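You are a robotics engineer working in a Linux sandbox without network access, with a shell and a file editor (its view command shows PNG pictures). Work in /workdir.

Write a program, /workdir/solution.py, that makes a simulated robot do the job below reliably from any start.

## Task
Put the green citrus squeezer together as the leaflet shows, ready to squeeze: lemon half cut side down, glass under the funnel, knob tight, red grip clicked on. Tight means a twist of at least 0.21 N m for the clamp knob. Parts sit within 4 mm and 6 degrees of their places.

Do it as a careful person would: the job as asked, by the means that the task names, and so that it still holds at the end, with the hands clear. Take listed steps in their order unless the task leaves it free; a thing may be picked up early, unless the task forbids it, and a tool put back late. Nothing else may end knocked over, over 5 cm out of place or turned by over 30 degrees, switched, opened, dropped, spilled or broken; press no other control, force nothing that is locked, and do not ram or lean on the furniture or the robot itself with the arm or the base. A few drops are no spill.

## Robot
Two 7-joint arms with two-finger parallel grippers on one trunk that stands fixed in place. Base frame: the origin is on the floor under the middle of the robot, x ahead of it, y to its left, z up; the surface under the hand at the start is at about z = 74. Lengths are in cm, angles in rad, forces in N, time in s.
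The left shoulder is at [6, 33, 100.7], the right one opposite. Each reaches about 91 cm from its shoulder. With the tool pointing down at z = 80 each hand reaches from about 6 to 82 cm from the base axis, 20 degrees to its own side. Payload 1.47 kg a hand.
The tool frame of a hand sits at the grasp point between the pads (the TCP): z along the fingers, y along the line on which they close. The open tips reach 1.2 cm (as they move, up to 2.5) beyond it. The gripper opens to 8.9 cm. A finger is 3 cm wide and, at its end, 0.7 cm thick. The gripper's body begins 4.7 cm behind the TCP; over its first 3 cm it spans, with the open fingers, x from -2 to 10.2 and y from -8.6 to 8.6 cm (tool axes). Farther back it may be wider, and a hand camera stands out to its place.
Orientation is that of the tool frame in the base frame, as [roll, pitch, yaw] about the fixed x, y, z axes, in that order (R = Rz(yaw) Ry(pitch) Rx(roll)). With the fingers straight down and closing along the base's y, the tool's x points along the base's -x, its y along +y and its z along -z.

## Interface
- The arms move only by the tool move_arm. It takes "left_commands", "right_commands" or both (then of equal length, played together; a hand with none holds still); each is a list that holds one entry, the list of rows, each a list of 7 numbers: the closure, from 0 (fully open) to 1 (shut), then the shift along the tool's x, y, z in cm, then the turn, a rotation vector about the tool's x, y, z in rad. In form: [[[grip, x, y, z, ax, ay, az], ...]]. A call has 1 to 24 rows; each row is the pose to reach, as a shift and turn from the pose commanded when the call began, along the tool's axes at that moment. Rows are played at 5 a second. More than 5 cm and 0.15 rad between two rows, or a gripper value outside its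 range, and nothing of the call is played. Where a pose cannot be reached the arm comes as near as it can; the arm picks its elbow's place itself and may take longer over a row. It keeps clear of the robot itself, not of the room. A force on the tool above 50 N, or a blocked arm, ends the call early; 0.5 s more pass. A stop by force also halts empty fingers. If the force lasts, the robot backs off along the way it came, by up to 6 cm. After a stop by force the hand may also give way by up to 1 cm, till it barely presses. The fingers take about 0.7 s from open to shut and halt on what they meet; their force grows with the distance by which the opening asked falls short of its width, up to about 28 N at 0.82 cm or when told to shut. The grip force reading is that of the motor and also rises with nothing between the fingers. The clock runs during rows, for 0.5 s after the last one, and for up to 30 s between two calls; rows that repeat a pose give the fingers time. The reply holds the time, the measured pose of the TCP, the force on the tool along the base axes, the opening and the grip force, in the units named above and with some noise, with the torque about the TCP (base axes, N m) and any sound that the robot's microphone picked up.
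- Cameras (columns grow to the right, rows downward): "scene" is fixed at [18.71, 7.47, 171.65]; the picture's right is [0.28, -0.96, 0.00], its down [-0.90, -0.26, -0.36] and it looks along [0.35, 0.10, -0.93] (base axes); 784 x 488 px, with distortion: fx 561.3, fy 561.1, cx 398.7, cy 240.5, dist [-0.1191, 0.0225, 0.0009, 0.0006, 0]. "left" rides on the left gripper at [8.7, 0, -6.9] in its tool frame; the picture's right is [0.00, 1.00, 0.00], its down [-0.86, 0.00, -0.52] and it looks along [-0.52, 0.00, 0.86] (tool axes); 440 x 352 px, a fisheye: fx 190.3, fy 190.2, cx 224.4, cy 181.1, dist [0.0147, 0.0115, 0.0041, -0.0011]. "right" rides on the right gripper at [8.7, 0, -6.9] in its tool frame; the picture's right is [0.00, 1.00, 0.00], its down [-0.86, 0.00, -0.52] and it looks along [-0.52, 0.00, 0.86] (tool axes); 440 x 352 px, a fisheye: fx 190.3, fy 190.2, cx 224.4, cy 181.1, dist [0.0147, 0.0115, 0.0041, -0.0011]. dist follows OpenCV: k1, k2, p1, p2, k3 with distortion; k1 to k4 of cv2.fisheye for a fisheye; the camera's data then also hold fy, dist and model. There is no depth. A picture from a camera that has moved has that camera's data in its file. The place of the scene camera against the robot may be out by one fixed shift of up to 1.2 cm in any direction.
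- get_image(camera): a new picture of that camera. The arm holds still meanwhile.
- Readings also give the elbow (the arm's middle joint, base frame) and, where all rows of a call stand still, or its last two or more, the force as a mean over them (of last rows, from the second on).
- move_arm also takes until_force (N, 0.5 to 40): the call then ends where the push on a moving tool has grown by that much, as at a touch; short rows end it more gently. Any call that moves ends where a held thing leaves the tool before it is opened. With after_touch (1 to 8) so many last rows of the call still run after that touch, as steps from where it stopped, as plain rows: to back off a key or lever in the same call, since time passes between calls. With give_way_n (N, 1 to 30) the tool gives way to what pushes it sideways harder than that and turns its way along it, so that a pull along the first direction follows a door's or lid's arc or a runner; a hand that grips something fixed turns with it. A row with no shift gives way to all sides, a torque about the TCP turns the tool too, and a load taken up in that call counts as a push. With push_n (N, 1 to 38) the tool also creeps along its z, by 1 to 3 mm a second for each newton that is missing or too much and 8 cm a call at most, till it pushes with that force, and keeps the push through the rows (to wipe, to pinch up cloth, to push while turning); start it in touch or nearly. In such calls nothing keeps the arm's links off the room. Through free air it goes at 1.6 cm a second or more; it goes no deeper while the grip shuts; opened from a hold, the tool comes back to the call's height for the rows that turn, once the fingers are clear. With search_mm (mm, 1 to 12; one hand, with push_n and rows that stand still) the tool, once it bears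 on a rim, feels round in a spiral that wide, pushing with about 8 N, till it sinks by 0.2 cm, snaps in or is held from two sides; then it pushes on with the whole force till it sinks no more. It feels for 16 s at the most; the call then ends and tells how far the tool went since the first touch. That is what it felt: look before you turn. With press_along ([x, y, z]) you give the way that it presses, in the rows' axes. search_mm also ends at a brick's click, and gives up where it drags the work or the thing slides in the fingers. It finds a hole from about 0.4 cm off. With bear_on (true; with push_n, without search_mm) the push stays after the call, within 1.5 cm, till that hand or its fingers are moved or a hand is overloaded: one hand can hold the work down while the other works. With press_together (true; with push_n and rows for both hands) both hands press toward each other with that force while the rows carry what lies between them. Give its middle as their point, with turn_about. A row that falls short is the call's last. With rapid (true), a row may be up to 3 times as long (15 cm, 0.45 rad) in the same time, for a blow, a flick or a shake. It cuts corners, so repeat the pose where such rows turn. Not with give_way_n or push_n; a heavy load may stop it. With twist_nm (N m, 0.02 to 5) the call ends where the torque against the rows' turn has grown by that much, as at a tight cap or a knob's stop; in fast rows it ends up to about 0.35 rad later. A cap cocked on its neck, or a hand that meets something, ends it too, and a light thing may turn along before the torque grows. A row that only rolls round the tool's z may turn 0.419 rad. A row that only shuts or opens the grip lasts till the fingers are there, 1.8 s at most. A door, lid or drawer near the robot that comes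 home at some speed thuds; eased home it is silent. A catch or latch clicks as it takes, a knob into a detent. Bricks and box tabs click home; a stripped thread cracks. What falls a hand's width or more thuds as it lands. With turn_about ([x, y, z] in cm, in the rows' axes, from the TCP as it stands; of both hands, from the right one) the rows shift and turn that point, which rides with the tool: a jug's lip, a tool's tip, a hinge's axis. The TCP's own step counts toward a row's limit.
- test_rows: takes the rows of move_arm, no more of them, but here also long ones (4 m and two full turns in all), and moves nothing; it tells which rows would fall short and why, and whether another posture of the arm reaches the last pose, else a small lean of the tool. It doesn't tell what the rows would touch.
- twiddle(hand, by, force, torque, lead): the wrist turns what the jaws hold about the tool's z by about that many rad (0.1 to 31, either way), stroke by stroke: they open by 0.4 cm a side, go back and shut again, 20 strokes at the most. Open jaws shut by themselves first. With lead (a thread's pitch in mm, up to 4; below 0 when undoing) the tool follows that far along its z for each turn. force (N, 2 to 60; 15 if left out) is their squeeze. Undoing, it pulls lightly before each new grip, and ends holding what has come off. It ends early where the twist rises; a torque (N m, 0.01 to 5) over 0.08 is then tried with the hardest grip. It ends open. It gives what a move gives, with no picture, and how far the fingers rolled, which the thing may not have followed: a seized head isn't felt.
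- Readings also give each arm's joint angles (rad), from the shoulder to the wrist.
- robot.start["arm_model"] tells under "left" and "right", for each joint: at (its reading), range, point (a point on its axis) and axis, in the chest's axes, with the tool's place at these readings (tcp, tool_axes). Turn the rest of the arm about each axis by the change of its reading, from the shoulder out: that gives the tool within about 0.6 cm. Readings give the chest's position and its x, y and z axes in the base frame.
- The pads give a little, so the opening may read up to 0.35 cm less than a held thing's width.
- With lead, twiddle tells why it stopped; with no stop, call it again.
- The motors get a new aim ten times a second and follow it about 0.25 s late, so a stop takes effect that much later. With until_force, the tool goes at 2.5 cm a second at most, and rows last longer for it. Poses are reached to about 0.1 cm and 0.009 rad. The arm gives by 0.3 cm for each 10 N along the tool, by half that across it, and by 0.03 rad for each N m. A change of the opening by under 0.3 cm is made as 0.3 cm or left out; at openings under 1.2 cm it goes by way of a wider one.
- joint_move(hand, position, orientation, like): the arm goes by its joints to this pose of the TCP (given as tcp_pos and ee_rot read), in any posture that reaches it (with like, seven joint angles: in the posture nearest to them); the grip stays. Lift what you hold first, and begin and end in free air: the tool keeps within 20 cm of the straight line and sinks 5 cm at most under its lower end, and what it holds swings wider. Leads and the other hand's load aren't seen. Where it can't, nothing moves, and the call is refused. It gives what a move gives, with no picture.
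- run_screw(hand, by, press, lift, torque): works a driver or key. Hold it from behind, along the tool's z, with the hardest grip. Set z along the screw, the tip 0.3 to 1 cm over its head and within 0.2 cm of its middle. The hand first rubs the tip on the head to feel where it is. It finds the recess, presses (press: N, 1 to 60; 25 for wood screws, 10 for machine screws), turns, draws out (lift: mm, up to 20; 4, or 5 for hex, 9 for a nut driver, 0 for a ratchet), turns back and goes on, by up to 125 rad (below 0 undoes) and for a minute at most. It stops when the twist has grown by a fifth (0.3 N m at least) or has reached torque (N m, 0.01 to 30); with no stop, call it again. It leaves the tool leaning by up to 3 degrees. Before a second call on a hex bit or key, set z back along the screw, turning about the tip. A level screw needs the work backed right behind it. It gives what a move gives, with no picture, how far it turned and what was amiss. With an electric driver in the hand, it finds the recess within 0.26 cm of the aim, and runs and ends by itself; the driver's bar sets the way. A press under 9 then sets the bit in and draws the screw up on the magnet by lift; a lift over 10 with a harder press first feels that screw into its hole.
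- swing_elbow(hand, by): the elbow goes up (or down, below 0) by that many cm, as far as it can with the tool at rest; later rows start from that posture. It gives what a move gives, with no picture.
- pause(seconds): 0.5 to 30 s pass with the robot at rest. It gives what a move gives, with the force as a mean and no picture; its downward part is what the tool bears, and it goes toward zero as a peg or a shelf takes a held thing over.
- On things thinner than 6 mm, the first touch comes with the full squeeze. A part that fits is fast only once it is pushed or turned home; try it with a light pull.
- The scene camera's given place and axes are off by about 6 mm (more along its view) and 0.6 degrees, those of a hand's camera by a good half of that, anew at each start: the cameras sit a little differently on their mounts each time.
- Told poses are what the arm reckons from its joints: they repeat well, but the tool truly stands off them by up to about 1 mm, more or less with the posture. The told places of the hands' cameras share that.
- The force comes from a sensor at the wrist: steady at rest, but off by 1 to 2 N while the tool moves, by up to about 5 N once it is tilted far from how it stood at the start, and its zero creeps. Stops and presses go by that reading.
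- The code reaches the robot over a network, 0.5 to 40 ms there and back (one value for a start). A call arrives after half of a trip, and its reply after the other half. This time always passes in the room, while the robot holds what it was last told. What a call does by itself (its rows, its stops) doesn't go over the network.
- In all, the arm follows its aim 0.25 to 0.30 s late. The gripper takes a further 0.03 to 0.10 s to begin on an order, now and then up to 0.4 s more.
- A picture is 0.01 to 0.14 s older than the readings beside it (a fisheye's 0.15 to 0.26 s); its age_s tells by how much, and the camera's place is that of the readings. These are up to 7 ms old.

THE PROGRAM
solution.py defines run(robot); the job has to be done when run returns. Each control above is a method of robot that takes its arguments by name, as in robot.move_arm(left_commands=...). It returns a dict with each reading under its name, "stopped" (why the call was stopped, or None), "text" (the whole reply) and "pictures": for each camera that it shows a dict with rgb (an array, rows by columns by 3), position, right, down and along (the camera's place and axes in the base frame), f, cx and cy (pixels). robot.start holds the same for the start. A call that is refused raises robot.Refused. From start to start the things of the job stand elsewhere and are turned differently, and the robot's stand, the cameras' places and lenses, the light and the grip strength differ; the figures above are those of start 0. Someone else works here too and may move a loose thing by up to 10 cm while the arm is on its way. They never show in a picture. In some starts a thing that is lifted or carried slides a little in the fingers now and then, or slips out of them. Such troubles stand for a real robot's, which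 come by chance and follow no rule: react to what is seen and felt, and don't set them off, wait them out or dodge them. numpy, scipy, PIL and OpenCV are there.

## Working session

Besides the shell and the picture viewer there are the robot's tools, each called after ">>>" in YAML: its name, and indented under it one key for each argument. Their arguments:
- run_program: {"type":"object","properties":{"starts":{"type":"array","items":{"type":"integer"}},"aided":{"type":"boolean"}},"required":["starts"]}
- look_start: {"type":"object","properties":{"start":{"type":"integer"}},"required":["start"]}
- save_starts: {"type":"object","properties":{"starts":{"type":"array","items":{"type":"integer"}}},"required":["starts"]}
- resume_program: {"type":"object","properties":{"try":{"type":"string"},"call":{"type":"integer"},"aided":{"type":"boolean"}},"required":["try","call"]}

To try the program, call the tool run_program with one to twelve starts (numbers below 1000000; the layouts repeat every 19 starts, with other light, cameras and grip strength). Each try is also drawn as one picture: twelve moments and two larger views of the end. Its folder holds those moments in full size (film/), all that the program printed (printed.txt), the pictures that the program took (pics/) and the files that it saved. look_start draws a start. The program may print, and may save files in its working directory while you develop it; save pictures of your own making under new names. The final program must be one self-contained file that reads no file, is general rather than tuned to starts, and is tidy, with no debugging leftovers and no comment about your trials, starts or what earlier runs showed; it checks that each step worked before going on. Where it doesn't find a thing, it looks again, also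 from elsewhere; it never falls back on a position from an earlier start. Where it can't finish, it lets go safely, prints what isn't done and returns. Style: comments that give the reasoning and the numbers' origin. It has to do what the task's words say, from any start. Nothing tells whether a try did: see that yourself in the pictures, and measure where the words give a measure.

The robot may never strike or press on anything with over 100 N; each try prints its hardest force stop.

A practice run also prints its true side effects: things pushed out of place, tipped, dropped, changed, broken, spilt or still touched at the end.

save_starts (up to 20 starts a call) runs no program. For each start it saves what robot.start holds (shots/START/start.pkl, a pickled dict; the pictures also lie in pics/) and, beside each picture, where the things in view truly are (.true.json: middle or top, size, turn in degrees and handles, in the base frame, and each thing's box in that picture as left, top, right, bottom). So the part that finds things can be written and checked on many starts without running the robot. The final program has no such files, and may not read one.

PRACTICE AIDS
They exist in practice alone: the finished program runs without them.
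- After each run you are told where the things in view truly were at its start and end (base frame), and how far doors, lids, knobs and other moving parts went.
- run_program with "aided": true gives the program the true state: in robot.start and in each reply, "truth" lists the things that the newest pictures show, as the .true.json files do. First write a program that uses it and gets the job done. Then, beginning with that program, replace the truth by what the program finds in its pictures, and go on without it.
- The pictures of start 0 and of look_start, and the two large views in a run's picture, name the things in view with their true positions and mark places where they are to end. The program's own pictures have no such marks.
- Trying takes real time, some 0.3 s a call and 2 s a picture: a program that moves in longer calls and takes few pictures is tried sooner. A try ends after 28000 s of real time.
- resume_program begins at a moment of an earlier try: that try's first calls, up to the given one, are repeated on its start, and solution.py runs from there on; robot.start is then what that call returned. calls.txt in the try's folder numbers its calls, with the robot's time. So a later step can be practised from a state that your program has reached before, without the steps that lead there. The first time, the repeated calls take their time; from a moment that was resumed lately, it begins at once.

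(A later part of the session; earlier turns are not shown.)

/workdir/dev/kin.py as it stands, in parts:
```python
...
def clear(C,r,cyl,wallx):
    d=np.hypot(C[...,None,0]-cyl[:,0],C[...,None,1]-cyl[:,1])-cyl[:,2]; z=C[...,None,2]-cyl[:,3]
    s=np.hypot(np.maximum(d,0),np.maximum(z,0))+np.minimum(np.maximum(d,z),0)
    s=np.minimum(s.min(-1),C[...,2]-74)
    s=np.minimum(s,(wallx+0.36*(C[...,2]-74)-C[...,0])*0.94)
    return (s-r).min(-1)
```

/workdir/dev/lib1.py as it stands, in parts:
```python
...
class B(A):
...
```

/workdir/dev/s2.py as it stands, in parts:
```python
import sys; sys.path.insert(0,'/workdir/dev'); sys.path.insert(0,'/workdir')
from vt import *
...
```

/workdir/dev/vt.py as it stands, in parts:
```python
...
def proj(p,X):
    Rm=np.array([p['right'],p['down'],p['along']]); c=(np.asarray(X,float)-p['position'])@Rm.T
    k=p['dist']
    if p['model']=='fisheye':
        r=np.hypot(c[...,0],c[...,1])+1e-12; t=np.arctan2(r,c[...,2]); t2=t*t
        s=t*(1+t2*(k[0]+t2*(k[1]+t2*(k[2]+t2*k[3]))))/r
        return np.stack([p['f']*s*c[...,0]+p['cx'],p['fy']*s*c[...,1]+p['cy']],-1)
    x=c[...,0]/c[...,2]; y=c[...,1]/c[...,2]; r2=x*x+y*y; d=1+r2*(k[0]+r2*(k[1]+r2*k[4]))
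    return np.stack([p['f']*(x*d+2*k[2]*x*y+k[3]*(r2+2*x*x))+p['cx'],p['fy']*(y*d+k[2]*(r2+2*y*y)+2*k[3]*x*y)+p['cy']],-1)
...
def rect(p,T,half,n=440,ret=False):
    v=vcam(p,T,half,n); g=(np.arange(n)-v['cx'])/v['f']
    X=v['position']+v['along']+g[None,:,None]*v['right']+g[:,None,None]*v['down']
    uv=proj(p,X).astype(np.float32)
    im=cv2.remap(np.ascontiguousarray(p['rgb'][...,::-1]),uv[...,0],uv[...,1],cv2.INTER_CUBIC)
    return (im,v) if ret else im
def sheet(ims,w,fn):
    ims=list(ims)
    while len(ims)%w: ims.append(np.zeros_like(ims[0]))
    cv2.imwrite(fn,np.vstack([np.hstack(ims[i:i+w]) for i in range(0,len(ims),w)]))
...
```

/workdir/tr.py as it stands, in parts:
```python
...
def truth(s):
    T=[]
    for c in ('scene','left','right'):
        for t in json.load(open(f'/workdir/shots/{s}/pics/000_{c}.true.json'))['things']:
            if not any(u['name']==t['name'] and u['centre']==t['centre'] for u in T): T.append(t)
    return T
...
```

View /workdir/v/a.png

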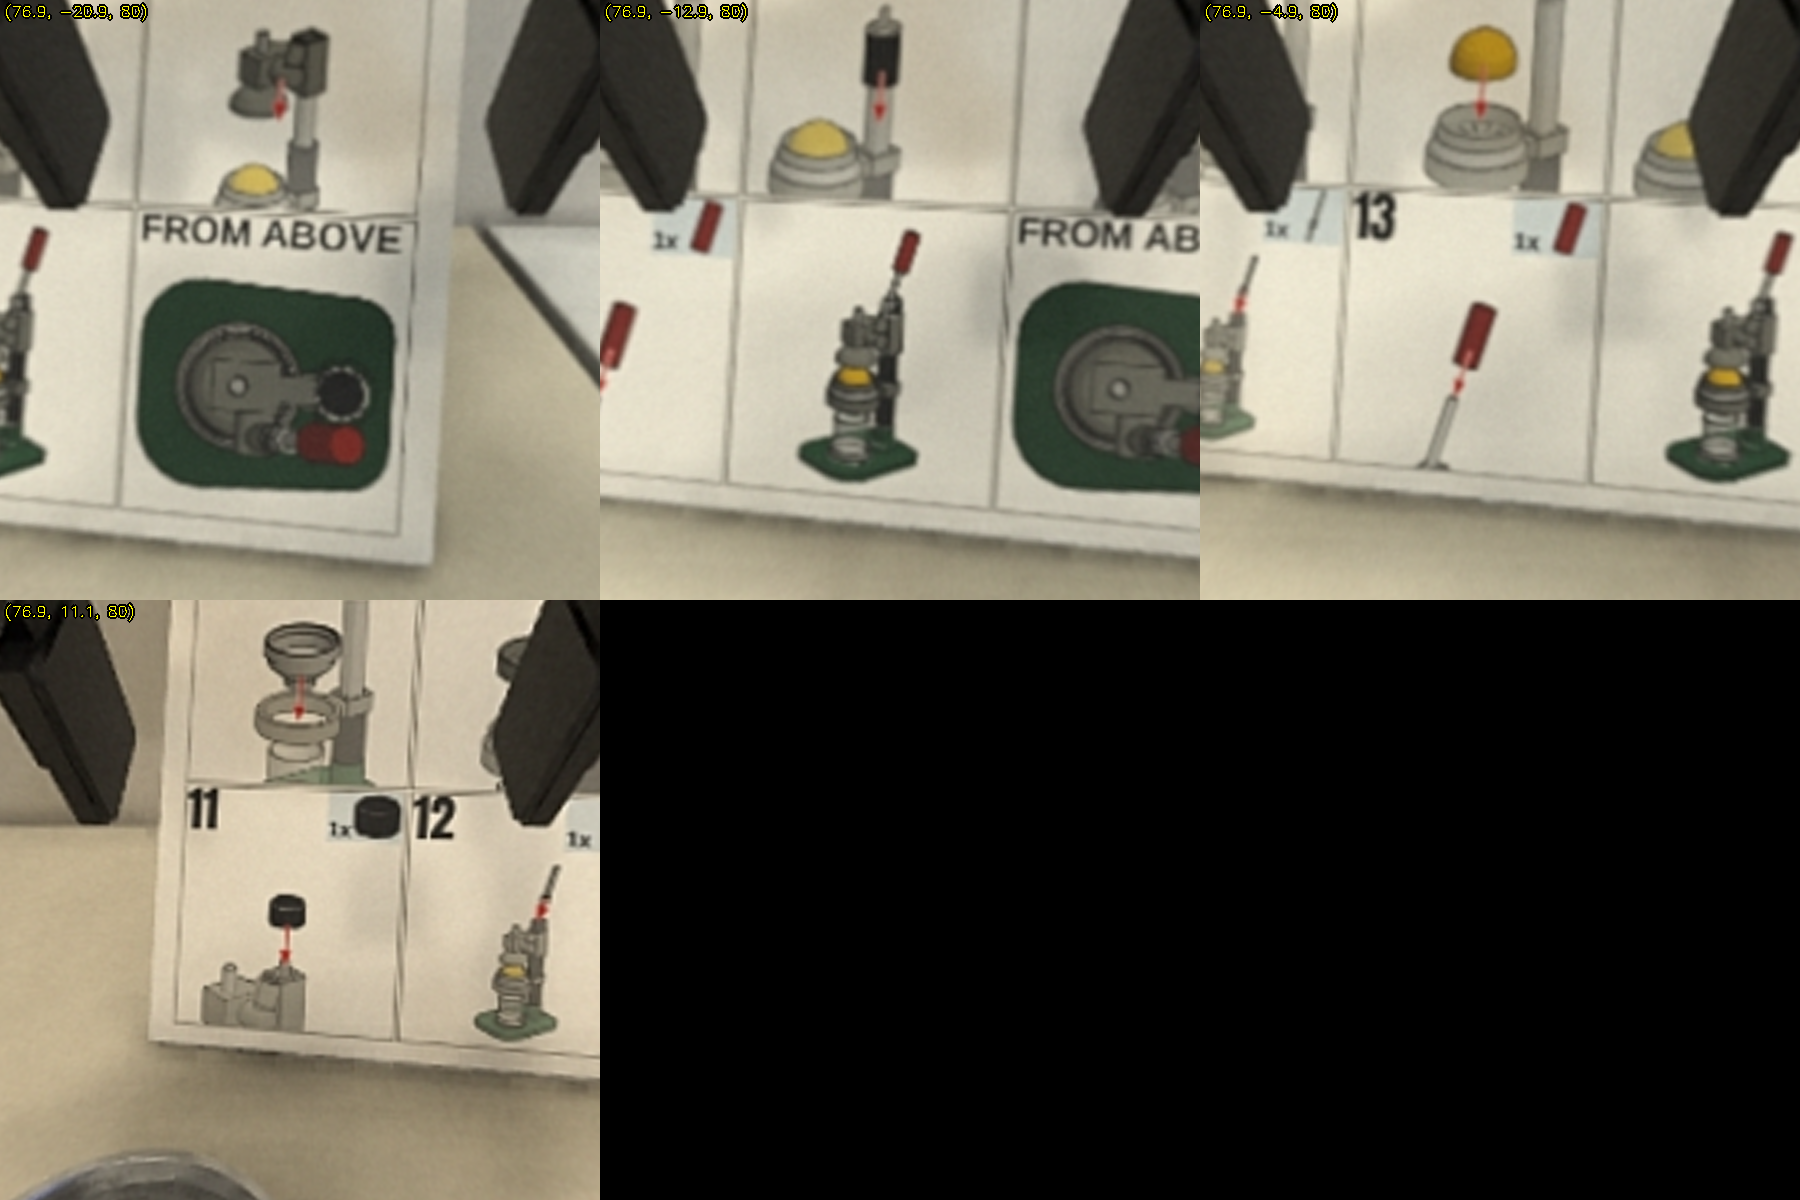

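```bash
cd /workdir; mkdir -p src; cat > src/10_geom.py <<'E'
import cv2
import numpy as np
from scipy import ndimage
from scipy.optimize import linear_sum_assignment
from scipy.spatial.transform import Rotation

TABLE = 74.0  # height of the work top, from the task's description
HANDS = ("left", "right")
EX, EY, EZ = np.eye(3)


# ---------------------------------------------------------------- geometry
# A pose is a 4 x 4 matrix; lengths are in cm and angles in rad throughout.

def unit(v):
    v = np.asarray(v, float)
    return v / (np.linalg.norm(v, axis=-1, keepdims=True) + 1e-12)


def pose(at=(0, 0, 0), turn=(0, 0, 0)):
    """Pose from a place and a rotation vector or matrix."""
    T = np.eye(4)
    turn = np.array(turn, float)
    T[:3, :3] = turn if turn.ndim == 2 else cv2.Rodrigues(turn)[0]
    T[:3, 3] = at
    return T


def yawed(angle, at=(0, 0, 0)):
    return pose(at, EZ * angle)


def inv(T):
    return pose(-T[:3, :3].T @ T[:3, 3], T[:3, :3].T)


def apply(T, points):
    return np.asarray(points, float) @ T[:3, :3].T + T[:3, 3]


def shifted(T, by):
    """The pose moved along the axes of the frame that it is given in."""
    return pose(T[:3, 3] + by, T[:3, :3])


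def rotvec(R):
    return Rotation.from_matrix(R).as_rotvec()


def yaw_of(T):
    return np.arctan2(T[1, 0], T[0, 0])


def heading(angle):
    return np.array([np.cos(angle), np.sin(angle), 0.0])


def wrap(angle, period=2 * np.pi):
    return (angle + period / 2) % period - period / 2


def angle_between(a, b):
    return np.arccos(np.clip(unit(a) @ unit(b), -1, 1))


def swing(a, b):
    """Rotation vector of the shortest turn that takes direction a to b."""
    return unit(np.cross(a, b)) * angle_between(a, b)


def turned_about(T, point, turn):
    return pose(point, turn) @ pose(-np.asarray(point, float)) @ T

E
cat > src/20_shape.py <<'E'

# ---------------------------------------------------------------- shapes
# A shape is a set of outlines that show as edges in a picture, together with
# convex solids that tell which of them are hidden from a given eye.

EDGE_STEP = 0.22  # about four pixels in a close-up


def frustum_planes(r0, z0, r1, z1, sides=24):
    a = np.arange(sides) * 2 * np.pi / sides
    slope = (r1 - r0) / (z1 - z0)
    side = np.c_[np.cos(a), np.sin(a), np.full(sides, -slope), np.full(sides, r0 - slope * z0)]
    return side / np.hypot(1, slope)


def prism_planes(outline):
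    p = np.asarray(outline, float)
    d = unit(np.roll(p, -1, 0) - p)
    n = np.c_[d[:, 1], -d[:, 0]]
    return np.c_[n, np.zeros(len(p)), (n * p).sum(1)]


def capped(planes, z0, z1):
    return np.vstack([planes, [0, 0, -1, -z0], [0, 0, 1, z1]])


def rectangle(x0, x1, y0, y1):
    return [(x0, y0), (x1, y0), (x1, y1), (x0, y1)]


def ray_span(planes, points, rays, shrink):
    """Where each ray (0 at its point, 1 at the eye) enters and leaves a convex solid."""
    room = planes[:, 3] - shrink - points @ planes[:, :3].T
    rate = rays @ planes[:, :3].T
    rate = np.where(np.abs(rate) < 1e-9, 1e-9, rate)
    t = room / rate
    return np.where(rate < 0, t, -9).max(1), np.where(rate > 0, t, 9).min(1)


class Shape:
    def __init__(self):
        self.points, self.tangents, self.weights = np.zeros((0, 3)), np.zeros((0, 3)), np.zeros(0)
        self.smooth, self.solids = [], []
        self.frame = np.eye(4)

    def at(self, frame):
        """What is added from here on is given in this frame."""
        self.frame = frame
        return self

    def _edge(self, points, tangents, weight):
        self.points = np.vstack([self.points, apply(self.frame, points)])
        self.tangents = np.vstack([self.tangents, unit(tangents) @ self.frame[:3, :3].T])
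        self.weights = np.r_[self.weights, np.full(len(points), weight)]
        return self

    def circle(self, r, z, weight=1.0):
        n = max(12, int(2 * np.pi * r / EDGE_STEP))
        c, s = np.cos(np.arange(n) * 2 * np.pi / n), np.sin(np.arange(n) * 2 * np.pi / n)
        return self._edge(np.c_[r * c, r * s, np.full(n, z)], np.c_[-s, c, np.zeros(n)], weight)

    def line(self, a, b, weight=1.0, trim=0.0):
        a, b = np.array(a, float), np.array(b, float)
        a, b = a + trim * unit(b - a), b - trim * unit(b - a)
        n = max(1, int(np.linalg.norm(b - a) / EDGE_STEP))
        return self._edge(a + (b - a) * (np.arange(n)[:, None] + 0.5) / n, np.tile(b - a, (n, 1)), weight)

    def loop(self, outline, z, weight=1.0, trim=0.0):
        for a, b in zip(outline, list(outline[1:]) + [outline[0]]):
            self.line((*a, z), (*b, z), weight, trim)
        return self

    def solid(self, planes, bore=None):
        def placed(p):
            n = p[:, :3] @ self.frame[:3, :3].T
            return np.c_[n, p[:, 3] + n @ self.frame[:3, 3]]
        self.solids.append((placed(planes), None if bore is None else placed(bore)))
        return self

    def lathe(self, profile, bore=None, weight=1.0, opaque=True):
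        """A convex body of revolution from (radius, z) pairs, rising; it shows its silhouette."""
        rows, planes = [], []
        for (r0, z0), (r1, z1) in zip(profile, profile[1:]):
            length = np.hypot(r1 - r0, z1 - z0)
            n = max(1, int(length / EDGE_STEP))
            for f in (np.arange(n) + 0.5) / n:
                rows.append((r0 + f * (r1 - r0), z0 + f * (z1 - z0), (z1 - z0) / length, (r0 - r1) / length))
            planes.append(frustum_planes(r0, z0, r1, z1))
        if weight:
            self.smooth.append((self.frame, np.array(rows), weight))
        return self.solid(capped(np.vstack(planes), profile[0][1], profile[-1][1]), bore) if opaque else self

    def block(self, outline, z0, z1, bore=None, weight=1.0, trim=0.2, inset=0.0):
        """A prism; its upright edges are drawn in by inset where they are rounded."""
        if weight:
            self.loop(outline, z1, weight, trim).loop(outline, z0, weight / 2, trim)
            middle = np.mean(outline, 0)
            for p in np.array(outline, float):
                p = p - inset * np.sign(p - middle)
                self.line((*p, z0), (*p, z1), weight / 2, trim)
        return self.solid(capped(prism_planes(outline), z0, z1), bore)

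    def hides(self, points, eye, shrink=0.04):
        hidden = np.zeros(len(points), bool)
        rays = eye - points
        for planes, bore in self.solids:
            t0, t1 = ray_span(planes, points, rays, shrink)
            t0, t1 = np.maximum(t0, 0), np.minimum(t1, 1)
            hit = t0 < t1
            if bore is not None:
                b0, b1 = ray_span(bore, points, rays, -shrink)
                hit &= ~((b0 <= t0) & (b1 >= t1))
            hidden |= hit
        return hidden

    def outline(self, eye, cull=True):
        """Points, tangents and weights of the edges that an eye (in the shape's frame) sees."""
        P, T, W = [self.points], [self.tangents], [self.weights]
        for frame, rows, weight in self.smooth:
            e = apply(inv(frame), eye)
            r, z, nr, nz = rows.T
            cos = (r * nr + (z - e[2]) * nz) / (np.hypot(e[0], e[1]) * nr + 1e-9)
            ok = np.abs(cos) < 0.995
            for side in (-1, 1):
                a = np.arctan2(e[1], e[0]) + side * np.arccos(np.clip(cos, -1, 1))
                p = np.c_[r * np.cos(a), r * np.sin(a), z]
                t = unit(np.cross(np.c_[nr * np.cos(a), nr * np.sin(a), nz], p - e))
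                P.append(apply(frame, p))
                T.append(t @ frame[:3, :3].T)
                W.append(weight * ok)
        P, T, W = np.vstack(P), np.vstack(T), np.concatenate(W)
        if not cull:
            return P, T, W
        keep = (W > 0) & ~self.hides(P, eye)
        return P[keep], T[keep], W[keep]

E
cat > dev/m1.py <<'E'
import sys; sys.path.insert(0,'/workdir/dev'); sys.path.insert(0,'/workdir')
exec(open('/workdir/src/10_geom.py').read()); exec(open('/workdir/src/20_shape.py').read())
from vt import *; from tr import truth
from scipy.optimize import least_squares
def corr(p,m):
    Rm=np.array([p['right'],p['down'],p['along']]); q=dict(p)
    R2=pose(turn=m[3:])[:3,:3]@Rm
    q['right'],q['down'],q['along']=R2; q['position']=p['position']-R2.T@m[:3]
    return q
def peaks(p,uv,n,L,sig):
    if 'sm' not in p: p['sm']=cv2.GaussianBlur(p['rgb'].astype(np.float32),(0,0),.5)
    s=np.arange(-L-1,L+1.01,.25); t=np.c_[-n[:,1],n[:,0]]; prof=0
    for k in(-1,0,1):
        g=((uv+k*t)[:,None]+s[None,:,None]*n[:,None]).astype(np.float32)
        prof=prof+cv2.remap(p['sm'],g[...,0],g[...,1],cv2.INTER_CUBIC)/3
    d=np.linalg.norm(prof[:,4:]-prof[:,:-4],axis=2); s=s[2:-2]
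    pk=(d[:,1:-1]>d[:,:-2])&(d[:,1:-1]>=d[:,2:]); sc=np.where(pk,d[:,1:-1]**.5*np.exp(-s[1:-1]**2/2/sig**2),0)
    i=sc.argmax(1)+1; j=np.arange(len(i)); a,b,c=d[j,i-1],d[j,i],d[j,i+1]
    off=s[i]+.25*np.clip(.5*(a-c)/(a-2*b+c-1e-9),-1,1)
    return off,np.where(sc.max(1)>0,b/(b+8),0)*(b>2.5)
def fitall(objs,mount,freemount=(),sigs=(4,3,2,1.5,1,1),quiet=False):
    """objs: dict(fn(par)->Shape, par dict, free list, at (x,y,yaw), views list)"""
    import builtins
    def pack(): return np.array([o['par'][k] for o in objs for k in o['free']]+[v for h in freemount for v in mount[h]],float)
    def unpack(x):
        i=0
        for o in objs:
            for k in o['free']: o['par'][k]=x[i]; i+=1
        for h in freemount: mount[h]=x[i:i+6].copy(); i+=6
    cnt=[]; state={'rec':True,'i':0}
    def myint(v):
        if state['rec']: cnt.append(builtins.int(v)); return cnt[-1]
        state['i']+=1; return cnt[state['i']-1]
    def build():
        globals()['int']=myint; state['i']=0
        r=[(o['fn'](o['par']),o.get('T',Tof)(o['par'])) for o in objs]
        del globals()['int']; return r
    for sig in sigs:
        cnt.clear(); state['rec']=True; B=build(); state['rec']=False; M=[]
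        for k,(o,(sh,T)) in enumerate(zip(objs,B)):
            for l in o['views']:
                p=corr(l['pic'],mount[l['cam']]); Tw=l.get('M',np.eye(4))@T; eye=apply(inv(Tw),p['position'])
                P,Tn,W=sh.outline(eye,False); keep=(W>0)&~sh.hides(P,eye)
                uv=proj(p,apply(Tw,P)); t=proj(p,apply(Tw,P+.01*Tn))-uv; keep&=(np.abs(uv-[220,176])<[212,168]).all(1)&(np.linalg.norm(uv-[224,181],axis=1)<212)
                if keep.sum()<3: continue
                n=unit(np.c_[-t[:,1],t[:,0]])[keep]; uv=uv[keep]
                off,w=peaks(l['pic'],uv,n,max(2,2*sig),sig); M.append((k,l,keep,n,uv+off[:,None]*n,np.sqrt(w*W[keep])))
        x0=pack()
        def res(x):
            unpack(x); B=build(); R=[]
            for k,l,keep,n,m,w in M:
                sh,T=B[k]; Tw=l.get('M',np.eye(4))@T; p=corr(l['pic'],mount[l['cam']]); P=sh.outline(apply(inv(Tw),p['position']),False)[0][keep]
                R.append(w*((proj(p,apply(Tw,P))-m)*n).sum(1))
            return np.concatenate(R+[(x-x0)*1.])
        r=least_squares(res,x0,loss='cauchy',f_scale=sig/3,max_nfev=4,diff_step=None); unpack(r.x)
    if not quiet:
        print('median res',np.median(np.abs(r.fun)).round(3),{h:np.round(mount[h],4).tolist() for h in freemount})
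        for o in objs: print(o['name'],{k:round(float(o['par'][k]),3) for k in o['free']})
def Tof(p): return yawed(p.get('yaw',0),(p['x'],p['y'],74+p.get('z',0)))
def overlay(o,mount,half,zc,n=400,views=None,cen=None):
    ims=[]; sh=o['fn'](o['par']); T0=o.get('T',Tof)(o['par'])
    for l in views or o['views']:
        T=l.get('M',np.eye(4))@T0
        p=corr(l['pic'],mount[l['cam']]); im,v=rect(p,apply(T,cen if cen is not None else (0,0,zc)),half,n,True)
        for u in proj(v,apply(T,sh.outline(apply(inv(T),p['position']))[0])): cv2.circle(im,(int(u[0]*16),int(u[1]*16)),14,(0,255,0),-1,cv2.LINE_AA,4)
        ims.append(im)
    return ims
def ortho(l,mount,T,z,x0,x1,y0,y1,s=50):
    p=corr(l['pic'],mount[l['cam']]); gx,gy=np.meshgrid(np.arange(x0,x1,1/s),np.arange(y1,y0,-1/s))
    uv=proj(p,apply(T,np.dstack([gx,gy,gx*0+z]))).astype(np.float32); im=cv2.remap(np.ascontiguousarray(p['rgb'][...,::-1]),uv[...,0],uv[...,1],cv2.INTER_CUBIC)
    for x in range(int(np.ceil(x0)),int(x1)+1):
        cv2.putText(im,str(x),(int((x-x0)*s)-4,12),0,.4,(255,255,0),1)
        for y in range(int(np.ceil(y0)),int(y1)+1): cv2.circle(im,(int((x-x0)*s),int((y1-y)*s)),2 if x*y==0 else 1,(0,255,255),-1)
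    for y in range(int(np.ceil(y0)),int(y1)+1): cv2.putText(im,str(y),(2,int((y1-y)*s)+4),0,.4,(255,255,0),1)
    return im
E
cat > dev/m2.py <<'E'
from m1 import *
L=pickle.load(open('/workdir/runs/004_start0/log.pkl','rb'))
TT={t['name']:t for t in truth(0)}
def V(n): return [l for l in L if l['tag']==n]
def ob(name,fn,free,**par):
    c=TT[name]['centre']; return dict(name=name,fn=fn,free=free.split(),par=dict(dict(x=c[0],y=c[1]),**par),views=V(name))
def cup(p): return Shape().circle(p['R'],p['h']).circle(p['ri'],p['zi']).circle(p['r0'],0,.3).lathe([(p['r0'],0),(p['R'],p['h'])],frustum_planes(p['ri'],p['zi'],p['R']-p['w'],p['h']),.5)
def strainer(p):
    s=cup(p).circle(p['R']-p['w'],p['h'])
    return s
def sleeve(p): return Shape().circle(p['R'],p['h']).circle(p['R'],0).circle(p['ri'],p['h'],.5).lathe([(p['R'],0),(p['R'],p['h'])])
def funnel(p): return Shape().circle(p['R'],p['h']).circle(p['r1'],p['z1']).circle(p['r2'],p['z2']).lathe([(1.1,.8),(3.1,2.4),(p['R'],p['h'])],frustum_planes(p['r1']+.1,p['z1'],p['R']-.2,p['h']),0)
def lemon(p): return Shape().circle(p['r0'],0).lathe([(p['r0'],0),(p['r1'],.6),(p['r2'],1.2),(p['r3'],1.8),(p['r4'],2.3),(p['r5'],2.7)])
def knob(p):
    o=[(p['R']*np.cos(a),p['R']*np.sin(a)) for a in np.arange(8)*np.pi/4]
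    return Shape().block(o,0,p['h'],trim=.1)
def grip(p): return Shape().at(pose((0,0,p['R']),(0,np.pi/2,0))).circle(p['R'],-p['L']/2).circle(p['R']-p['c'],p['L']/2).lathe([(p['R'],-p['L']/2),(p['R'],p['L']/2)])
if __name__=='__main__':
    mount={'left':np.zeros(6),'right':np.zeros(6)}
    O=[ob('drip dish',cup,'x y R h ri zi r0',R=3.,h=1.4,ri=2.55,zi=.15,r0=2.7,w=.1),
       ob('round strainer',strainer,'x y R h ri zi r0 w',R=3.1,h=1.7,ri=2.8,zi=.2,r0=3.,w=.2),
       ob('spacer sleeve',sleeve,'x y R h ri',R=1.45,h=4.8,ri=1.12),
       ob('juice funnel',funnel,'x y R h r1 z1 r2 z2',R=3.5,h=4.4,r1=2.9,z1=2.4,r2=1.05,z2=.9),
       ob('small lemon half',lemon,'x y r0 r1 r2 r3 r4 r5',r0=2.5,r1=2.45,r2=2.25,r3=1.9,r4=1.45,r5=.8),
       ob('clamp knob',knob,'x y yaw R h',R=1.62,h=2,yaw=np.radians(63)),
       ob('lever grip',grip,'x y yaw R L c',R=1.2,L=5.8,c=.1,yaw=np.radians(137-90))]
    full=[o['free'] for o in O]
    for o in O: o['free']=[k for k in o['free'] if k in('x','y','yaw')]
    fitall(O,mount,('left','right'),(6,5,4,3,2))
    for o,f in zip(O,full): o['free']=f
    fitall(O,mount,('left','right'),(2,1.5,1,1))
    pickle.dump(mount,open('/workdir/dev/mount0.pkl','wb'))
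    sheet([i for o in O for i in overlay(o,mount,4.2,o['par'].get('h',2)/2,300)[:3]],7,'/workdir/v/a.png')
E
cd dev; time python3 m2.py
```

```text
median res 0.402 {'left': [-0.0313, 0.134, 0.7108, -0.0017, -0.005, -0.0024], 'right': [0.166, -0.0795, -0.3813, -0.0058, -0.001, 0.0028]}
drip dish {'x': 40.945, 'y': 22.503}
round strainer {'x': 36.429, 'y': -17.121}
spacer sleeve {'x': 49.832, 'y': 21.168}
juice funnel {'x': 57.936, 'y': 34.178}
small lemon half {'x': 45.225, 'y': -11.272}
clamp knob {'x': 40.625, 'y': 2.846, 'yaw': 1.143}
lever grip {'x': 66.247, 'y': -4.984, 'yaw': 0.712}
median res 0.269 {'left': [-0.0278, 0.1471, 0.7034, -0.0004, -0.0056, -0.0009], 'right': [0.1646, -0.0692, -0.4028, -0.006, -0.0013, 0.0049]}
drip dish {'x': 40.951, 'y': 22.507, 'R': 2.968, 'h': 1.389, 'ri': 2.589, 'zi': 0.151, 'r0': 2.705}
round strainer {'x': 36.427, 'y': -17.122, 'R': 3.098, 'h': 1.679, 'ri': 2.922, 'zi': 0.261, 'r0': 3.04, 'w': 0.206}
spacer sleeve {'x': 49.832, 'y': 21.169, 'R': 1.432, 'h': 4.791, 'ri': 1.123}
juice funnel {'x': 57.931, 'y': 34.171, 'R': 3.511, 'h': 4.419, 'r1': 2.905, 'z1': 2.418, 'r2': 1.097, 'z2': 0.894}
small lemon half {'x': 45.226, 'y': -11.269, 'r0': 2.493, 'r1': 2.455, 'r2': 2.255, 'r3': 1.901, 'r4': 1.45, 'r5': 0.8}
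clamp knob {'x': 40.625, 'y': 2.841, 'yaw': 1.143, 'R': 1.591, 'h': 1.986}
lever grip {'x': 66.244, 'y': -4.985, 'yaw': 0.711, 'R': 1.196, 'L': 5.786, 'c': 0.105}
real	0m11.093s
user	0m12.903s
sys	0m0.272s
```

View /workdir/v/a.png

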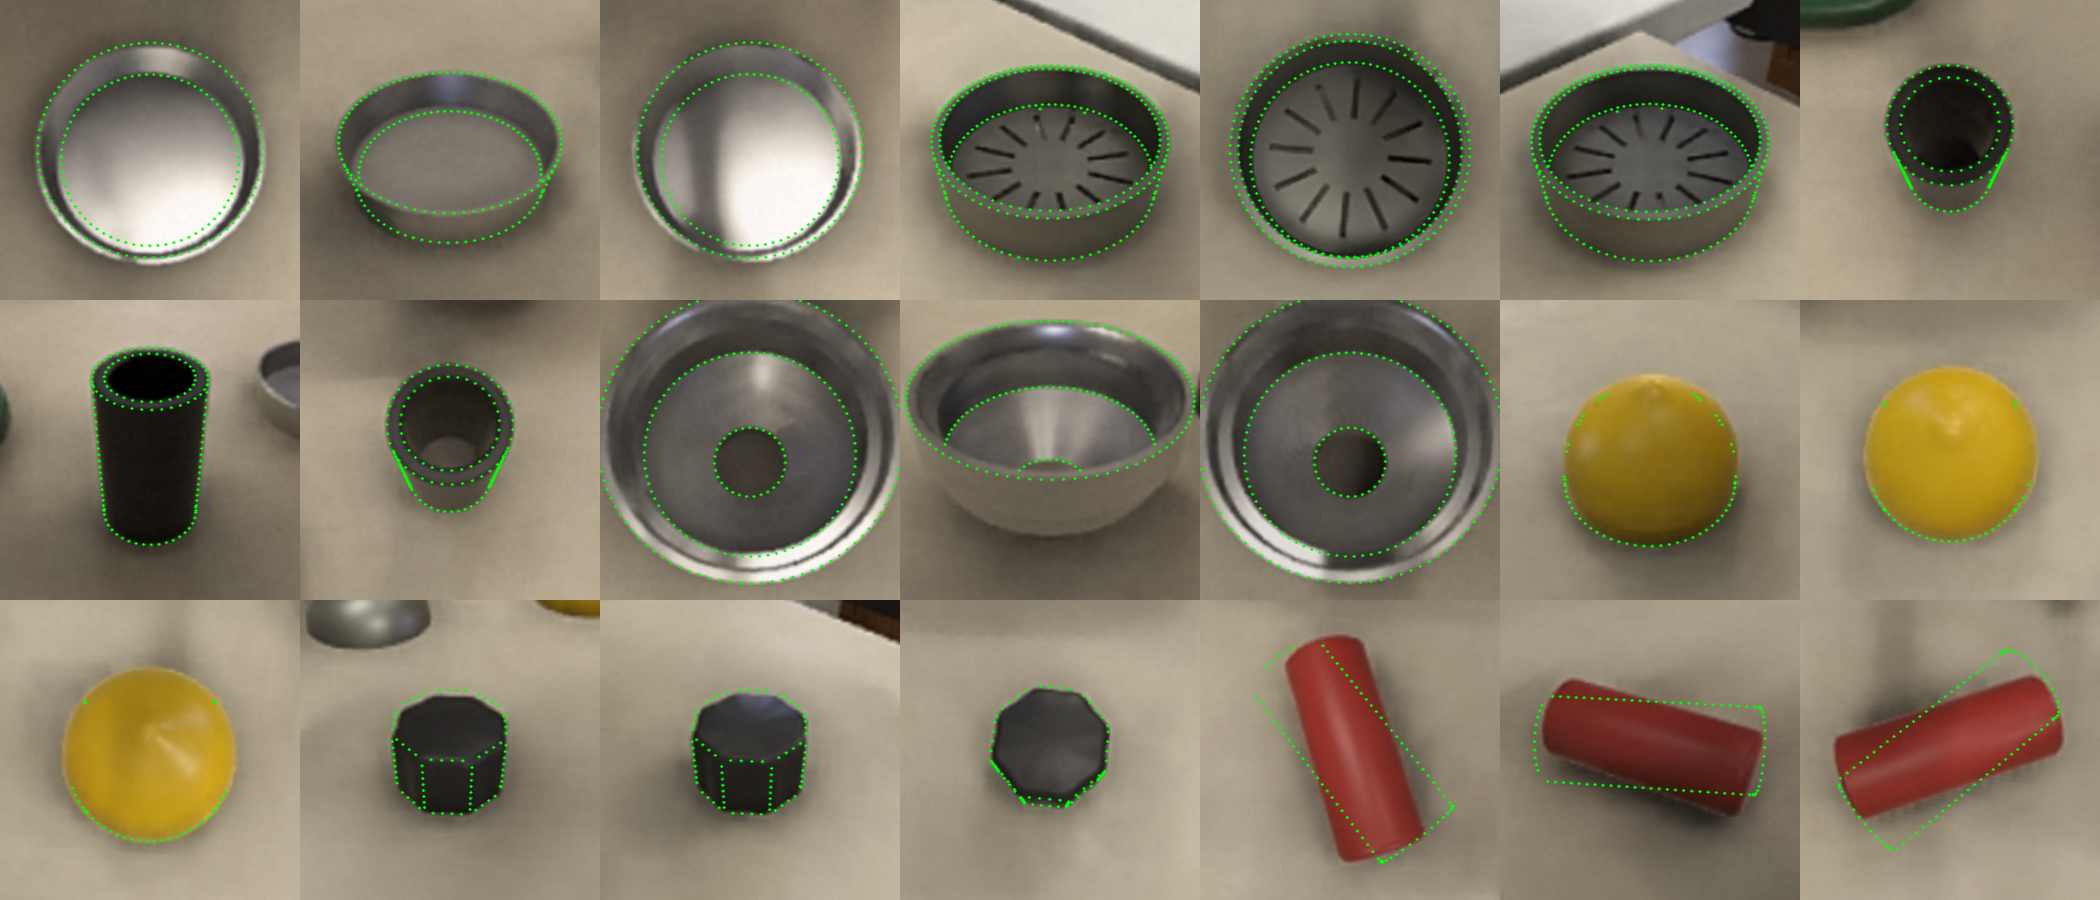

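```bash
cd /workdir/dev; cat > m3.py <<'E'
from m2 import *
mount=pickle.load(open('/workdir/dev/mount0.pkl','rb'))
def fr(name,back,dx=0):
    t=TT[name]; a=np.radians(t['yaw']-90); T=yawed(a,(t['centre'][0],t['centre'][1],74)); return T@pose((-back,dx,0))
H=fr('squeezer head',3.95); Bk=fr('funnel bracket',4.45); S=fr('squeezer stand',4.4)
ims=[ortho(L[16],mount,H,6.0,-2,10,-4,6),ortho(L[19],mount,H,6.0,-2,10,-4,6),ortho(L[17],mount,H,6.0,-2,10,-4,6),
 ortho(L[14],mount,H,6.0,-2,10,-4,6),ortho(L[58],mount,Bk,1.8,-1.5,10.5,-5,5),ortho(L[62],mount,Bk,1.8,-1.5,10.5,-5,5)]
sheet(ims,3,'/workdir/v/a.png')
L3=pickle.load(open('/workdir/runs/003_start0/log.pkl','rb'))
R=yawed(np.radians(69),(60.6,-15.5,74))
ims=[ortho(L[30],mount,S,1.,-4,13,-7,7,40),ortho(L3[1],mount,S,1.,-4,13,-7,7,40),ortho(L[28],mount,R,.7,-8,9,-7,7,40),ortho(L[29],mount,R,.7,-8,9,-7,7,40)]
sheet([i if k<2 else i[190:370] for k,i in enumerate(ims)],2,'/workdir/v/b.png')
E
python3 m3.py
```

```text
(no output)
```

View /workdir/v/a.png

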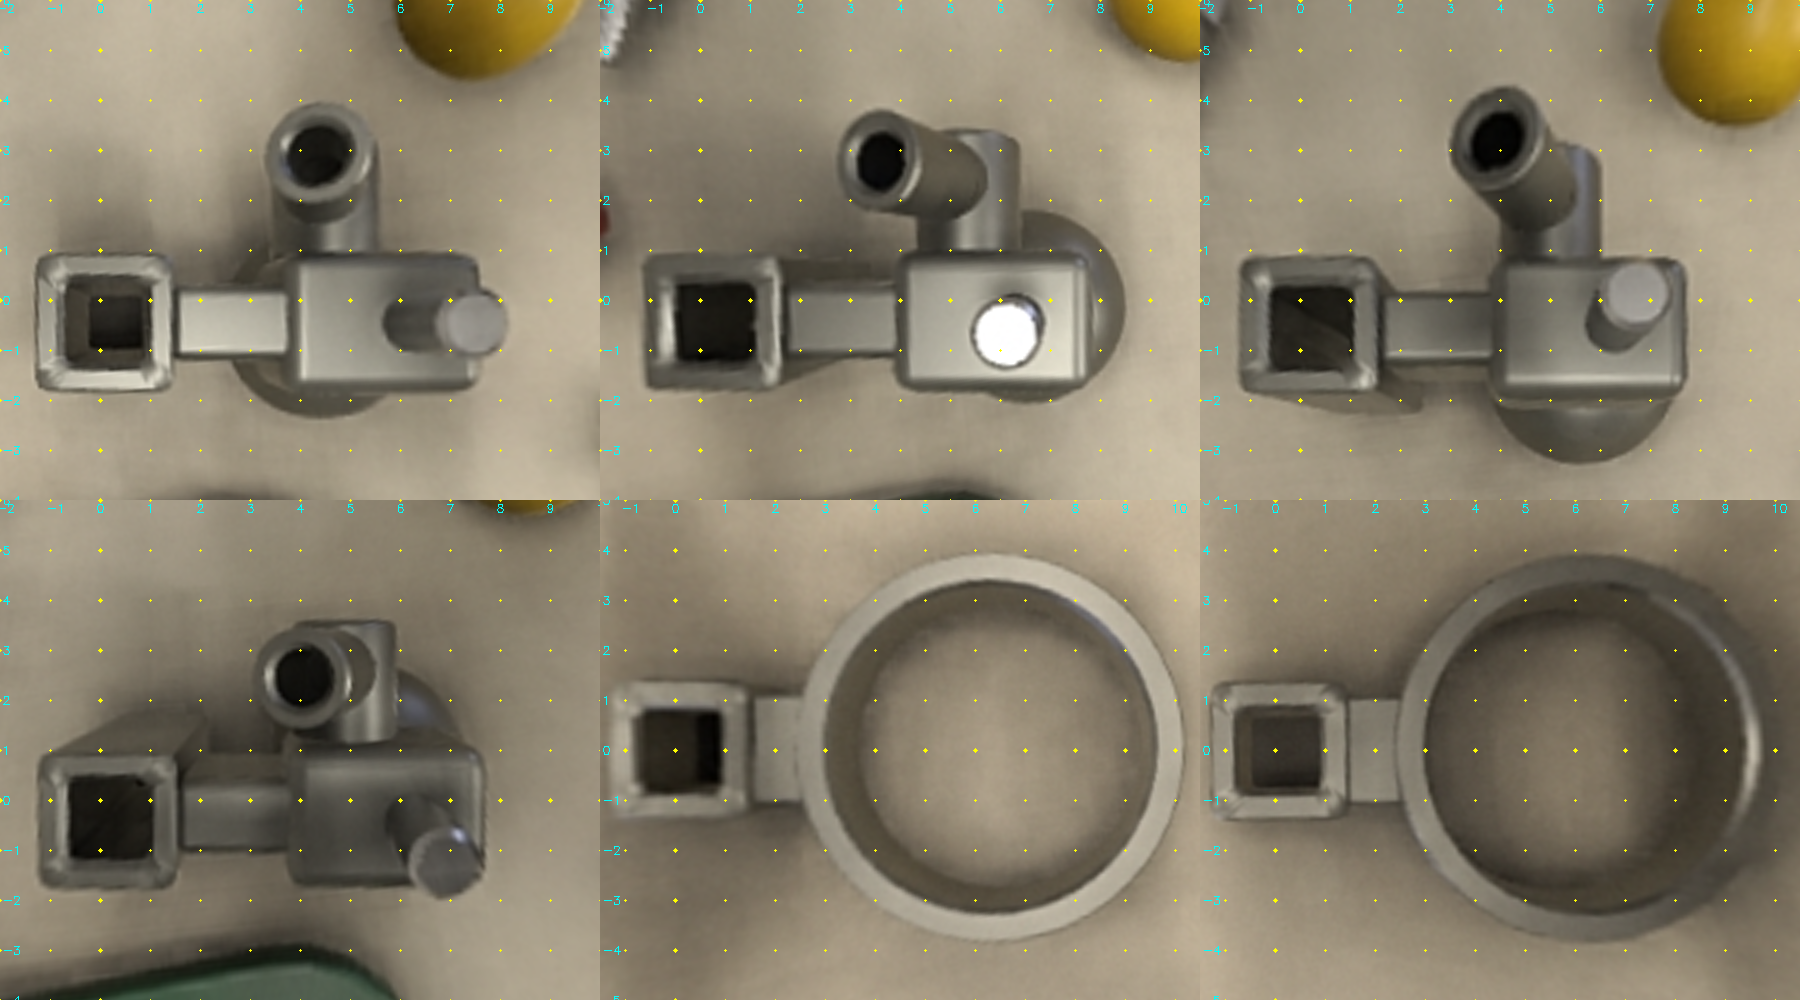

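View /workdir/v/b.png

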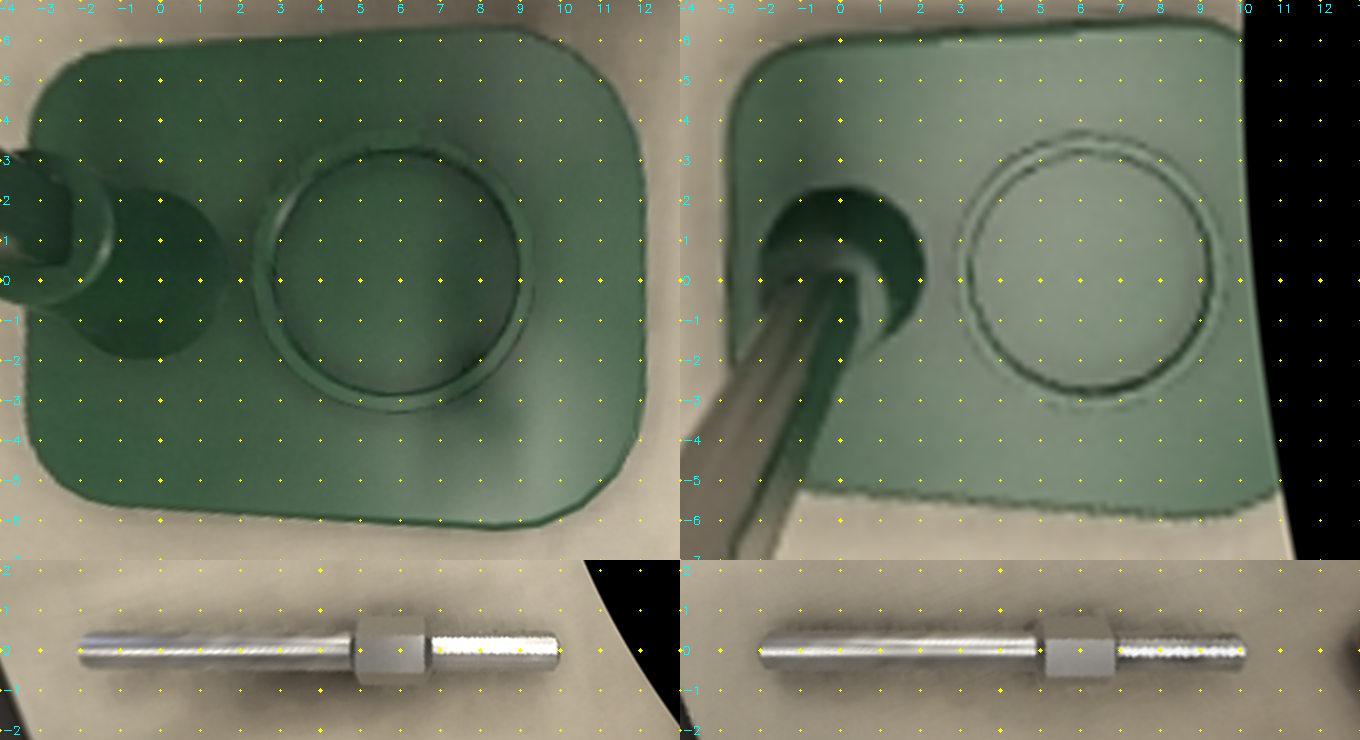

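```bash
cd /workdir/dev; sed -i "s/max_nfev=4,diff_step=None/max_nfev=8,x_scale='jac'/" m1.py; cat > m4.py <<'E'
from m2 import *
mount=pickle.load(open('/workdir/dev/mount0.pkl','rb'))
def fr(name,back,dx=0):
    t=TT[name]; a=np.radians(t['yaw']-90); T=yawed(a,(t['centre'][0],t['centre'][1],74))@pose((-back,dx,0)); return dict(x=T[0,3],y=T[1,3],yaw=a)
def sq(a): return rectangle(-a,a,-a,a)
def head(p):
    s=Shape()
    s.block(sq(p['a']),0,p['h'],prism_planes(sq(p['b'])),inset=.06,trim=.3).loop(sq(p['b']),p['hb'],trim=.15)
    s.block(rectangle(1.3,3.7,-p['n'],p['n']),p['n0'],p['n1'],trim=.3)
    s.block(rectangle(p['b0'],p['b1'],-p['bw'],p['bw']),p['bz0'],p['bz1'],inset=.08,trim=.3)
    s.at(pose((p['ax'],0,0))).circle(p['rr'],p['rz']).lathe([(p['rr'],5.9),(p['rr'],p['rz'])]).circle(p['d0'],0).lathe([(p['d0'],0),(p['d1'],.7),(p['d2'],1.4),(p['d3'],2.0)])
    s.at(pose((p['px'],0,p['pz']),(-np.pi/2,0,0))).circle(p['pr'],p['py']).lathe([(p['pr'],1.3),(p['pr'],p['py'])])
    s.at(pose((p['sx'],p['sy'],p['sz']),(0,-p['lean'],0))).circle(p['sr'],0).circle(p['si'],p['sd'],2).lathe([(p['sr'],-2.2),(p['sr'],0)],frustum_planes(p['si'],-2,p['si'],0))
    return s
def bracket(p):
    s=Shape()
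    s.block(sq(p['a']),0,p['h'],prism_planes(sq(p['b'])),inset=.06,trim=.3).loop(sq(p['b']),p['hb'],trim=.15)
    s.block(rectangle(1.3,2.5,-p['n'],p['n']),0,p['h'],weight=0)
    s.at(pose((p['ax'],0,0))).circle(p['R'],p['h2']).circle(p['R'],0,.5).circle(p['ri'],p['h2']).circle(p['ri0'],0,.5).lathe([(p['R'],0),(p['R'],p['h2'])],frustum_planes(p['ri0'],0,p['ri'],p['h2']))
    return s
def stand(p):
    s=Shape(); half=[(p['x0'],p['y0']),(p['x1'],p['y1']),(p['x2'],p['y2']),(p['x3'],p['y3']),(p['x4'],p['y4']),(p['x5'],p['y5']),(p['x6'],p['y6']),(p['x7'],p['y7'])]
    o=[(x,-y) for x,y in half]+half[::-1]
    s.loop(o,p['t']).loop(o,0).solid(capped(prism_planes(o),0,p['t']))
    s.circle(p['c0'],p['t']).circle(p['c1'],p['cz']).lathe([(p['c0'],p['t']),(p['c1'],p['cz'])])
    s.block(sq(p['a']),p['cz'],p['top'],weight=0)
    for c in sq(p['a']): s.line((*c,p['cz']+8),(*c,p['top']))
    s.loop(sq(p['a']),p['top'],trim=.1)
    s.circle(p['sr'],p['sz']).lathe([(p['sr'],22),(p['sr'],p['sz'])])
    s.at(pose((p['ax'],0,0))).circle(p['ri'],p['rz']).circle(p['ro'],p['rz'])
    return s
def rod(p):
    s=Shape(); hexa=[(p['hr']*np.cos(a),p['hr']*np.sin(a)) for a in np.arange(6)*np.pi/3]
    s.circle(p['r0'],0).lathe([(p['r0'],0),(p['r0'],p['z0'])]).block(hexa,p['z0'],p['z1'],trim=.05).lathe([(p['r1'],p['z1']),(p['r1'],p['L'])]).circle(p['r1'],p['L'])
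    return s
def rodT(p): return yawed(p['yaw'],(p['x'],p['y'],74+p['z']))@pose(turn=(0,p['pit'],0))@pose((0,0,-4),(0,0,p['roll']))
def glass(p): return Shape().circle(p['R'],p['h']).circle(p['r0'],0).lathe([(p['r0'],0),(p['R'],p['h'])],opaque=False)
def mk(name,fn,views,**par): return dict(name=name,fn=fn,par=par,free=list(par),views=views)
if __name__=='__main__':
    L3=pickle.load(open('/workdir/runs/003_start0/log.pkl','rb'))
    O=[mk('head',head,V('squeezer head'),**fr('squeezer head',3.75,-.45),a=1.33,h=6.1,b=.85,hb=6.05,n=.68,n0=3.4,n1=5.8,b0=3.7,b1=7.45,bw=1.3,bz0=3.,bz1=5.9,ax=6.1,rr=.55,rz=8.2,d0=2.7,d1=2.5,d2=2,d3=1.2,px=4.9,pz=4.4,pr=1.15,py=4.1,sx=3.9,sy=3.05,sz=7.3,lean=.3,sr=.95,si=.55,sd=0),
       mk('bracket',bracket,V('funnel bracket'),**fr('funnel bracket',4.3),a=1.33,h=1.8,b=.86,hb=1.75,n=1.,ax=6.1,R=3.87,h2=1.8,ri=3.33,ri0=3.25),
       mk('stand',stand,V('stand')+V('top')+L3[:2]+L3[4:5]+[L[14],L[15],L[16],L[19]],**fr('squeezer stand',4.45),x0=-3.2,y0=3.7,x1=-2.75,y1=4.85,x2=-1.4,y2=5.6,x3=3,y3=5.9,x4=8.6,y4=6.25,x5=10.3,y5=5.75,x6=11.6,y6=4.6,x7=12.1,y7=3,t=1.2,c0=2.1,c1=1.5,cz=4.2,a=.76,top=21.7,sr=.4,sz=23.7,ax=6.1,ri=3.05,ro=3.45,rz=1.45),
       dict(mk('rod',rod,V('lever rod'),x=60.6+1.9*np.cos(1.204),y=-15.5+1.9*np.sin(1.204),z=.75,yaw=1.204+np.pi,pit=np.radians(92),roll=np.pi/6,r0=.47,r1=.48,z0=3.15,z1=5.1,L=11.8,hr=.87),T=rodT),
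       mk('glass',glass,V('juice glass'),x=38.85,y=44.55,R=2.58,h=5.6,r0=2.)]
    for o in O:
        full=o['free']; o['free']=[k for k in full if k in('x','y','yaw')]; fitall([o],mount,(),(4,3,2),True)
        o['free']=full; fitall([o],mount,(),(3,2,1.5,1,1))
    pickle.dump([o['par'] for o in O],open('/workdir/dev/par4.pkl','wb'))
    ims=overlay(O[0],mount,7.5,0,450,cen=(4,1,4))+overlay(O[1],mount,7,0,450,cen=(4,0,1))[:2]
    ims+=overlay(O[2],mount,10,0,450,cen=(4,0,1),views=[L[30],L[15]])+overlay(O[2],mount,3,21.5,450,views=[L[31],L[32]])+overlay(O[3],mount,6.5,6,450)[:2]+overlay(O[4],mount,5,3,450)[:2]
    sheet(ims,4,'/workdir/v/a.png')
E
time python3 m4.py
```

```text
median res 0.27 {}
head {'x': 57.076, 'y': -2.374, 'yaw': -3.226, 'a': 1.405, 'h': 5.842, 'b': 0.964, 'hb': 5.957, 'n': 0.602, 'n0': 2.613, 'n1': 5.655, 'b0': 3.739, 'b1': 7.633, 'bw': 1.186, 'bz0': 2.356, 'bz1': 5.899, 'ax': 6.18, 'rr': 0.595, 'rz': 8.045, 'd0': 2.985, 'd1': -0.302, 'd2': 2.0, 'd3': 1.2, 'px': 5.012, 'pz': 4.076, 'pr': 1.174, 'py': 4.064, 'sx': 3.856, 'sy': 2.994, 'sz': 7.308, 'lean': 0.336, 'sr': 0.893, 'si': 0.522, 'sd': -0.079}
median res 0.215 {}
bracket {'x': 47.997, 'y': 47.442, 'yaw': -0.046, 'a': 1.354, 'h': 1.786, 'b': 0.883, 'hb': 1.794, 'n': 1.0, 'ax': 6.266, 'R': 3.857, 'h2': 1.834, 'ri': 3.344, 'ri0': 3.286}
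median res 0.395 {}
stand {'x': 62.253, 'y': 10.127, 'yaw': -3.099, 'x0': -2.83, 'y0': 3.813, 'x1': -2.192, 'y1': 4.963, 'x2': -1.221, 'y2': 5.568, 'x3': 3.669, 'y3': 5.929, 'x4': 8.916, 'y4': 6.286, 'x5': 10.503, 'y5': 5.693, 'x6': 11.598, 'y6': 4.711, 'x7': 12.341, 'y7': 3.273, 't': 1.159, 'c0': 2.09, 'c1': 1.454, 'cz': 4.579, 'a': 0.75, 'top': 21.857, 'sr': 0.392, 'sz': 23.565, 'ax': 6.252, 'ri': 3.138, 'ro': 3.227, 'rz': 1.132}
median res 0.245 {}
rod {'x': 61.312, 'y': -13.891, 'z': 0.742, 'yaw': 4.349, 'pit': 1.605, 'roll': 0.628, 'r0': 0.414, 'r1': 0.409, 'z0': 3.16, 'z1': 4.963, 'L': 11.645, 'hr': 0.855}
median res 0.189 {}
glass {'x': 38.827, 'y': 44.511, 'R': 2.611, 'h': 5.638, 'r0': 1.969}
real	0m23.609s
user	0m31.554s
sys	0m0.286s
```

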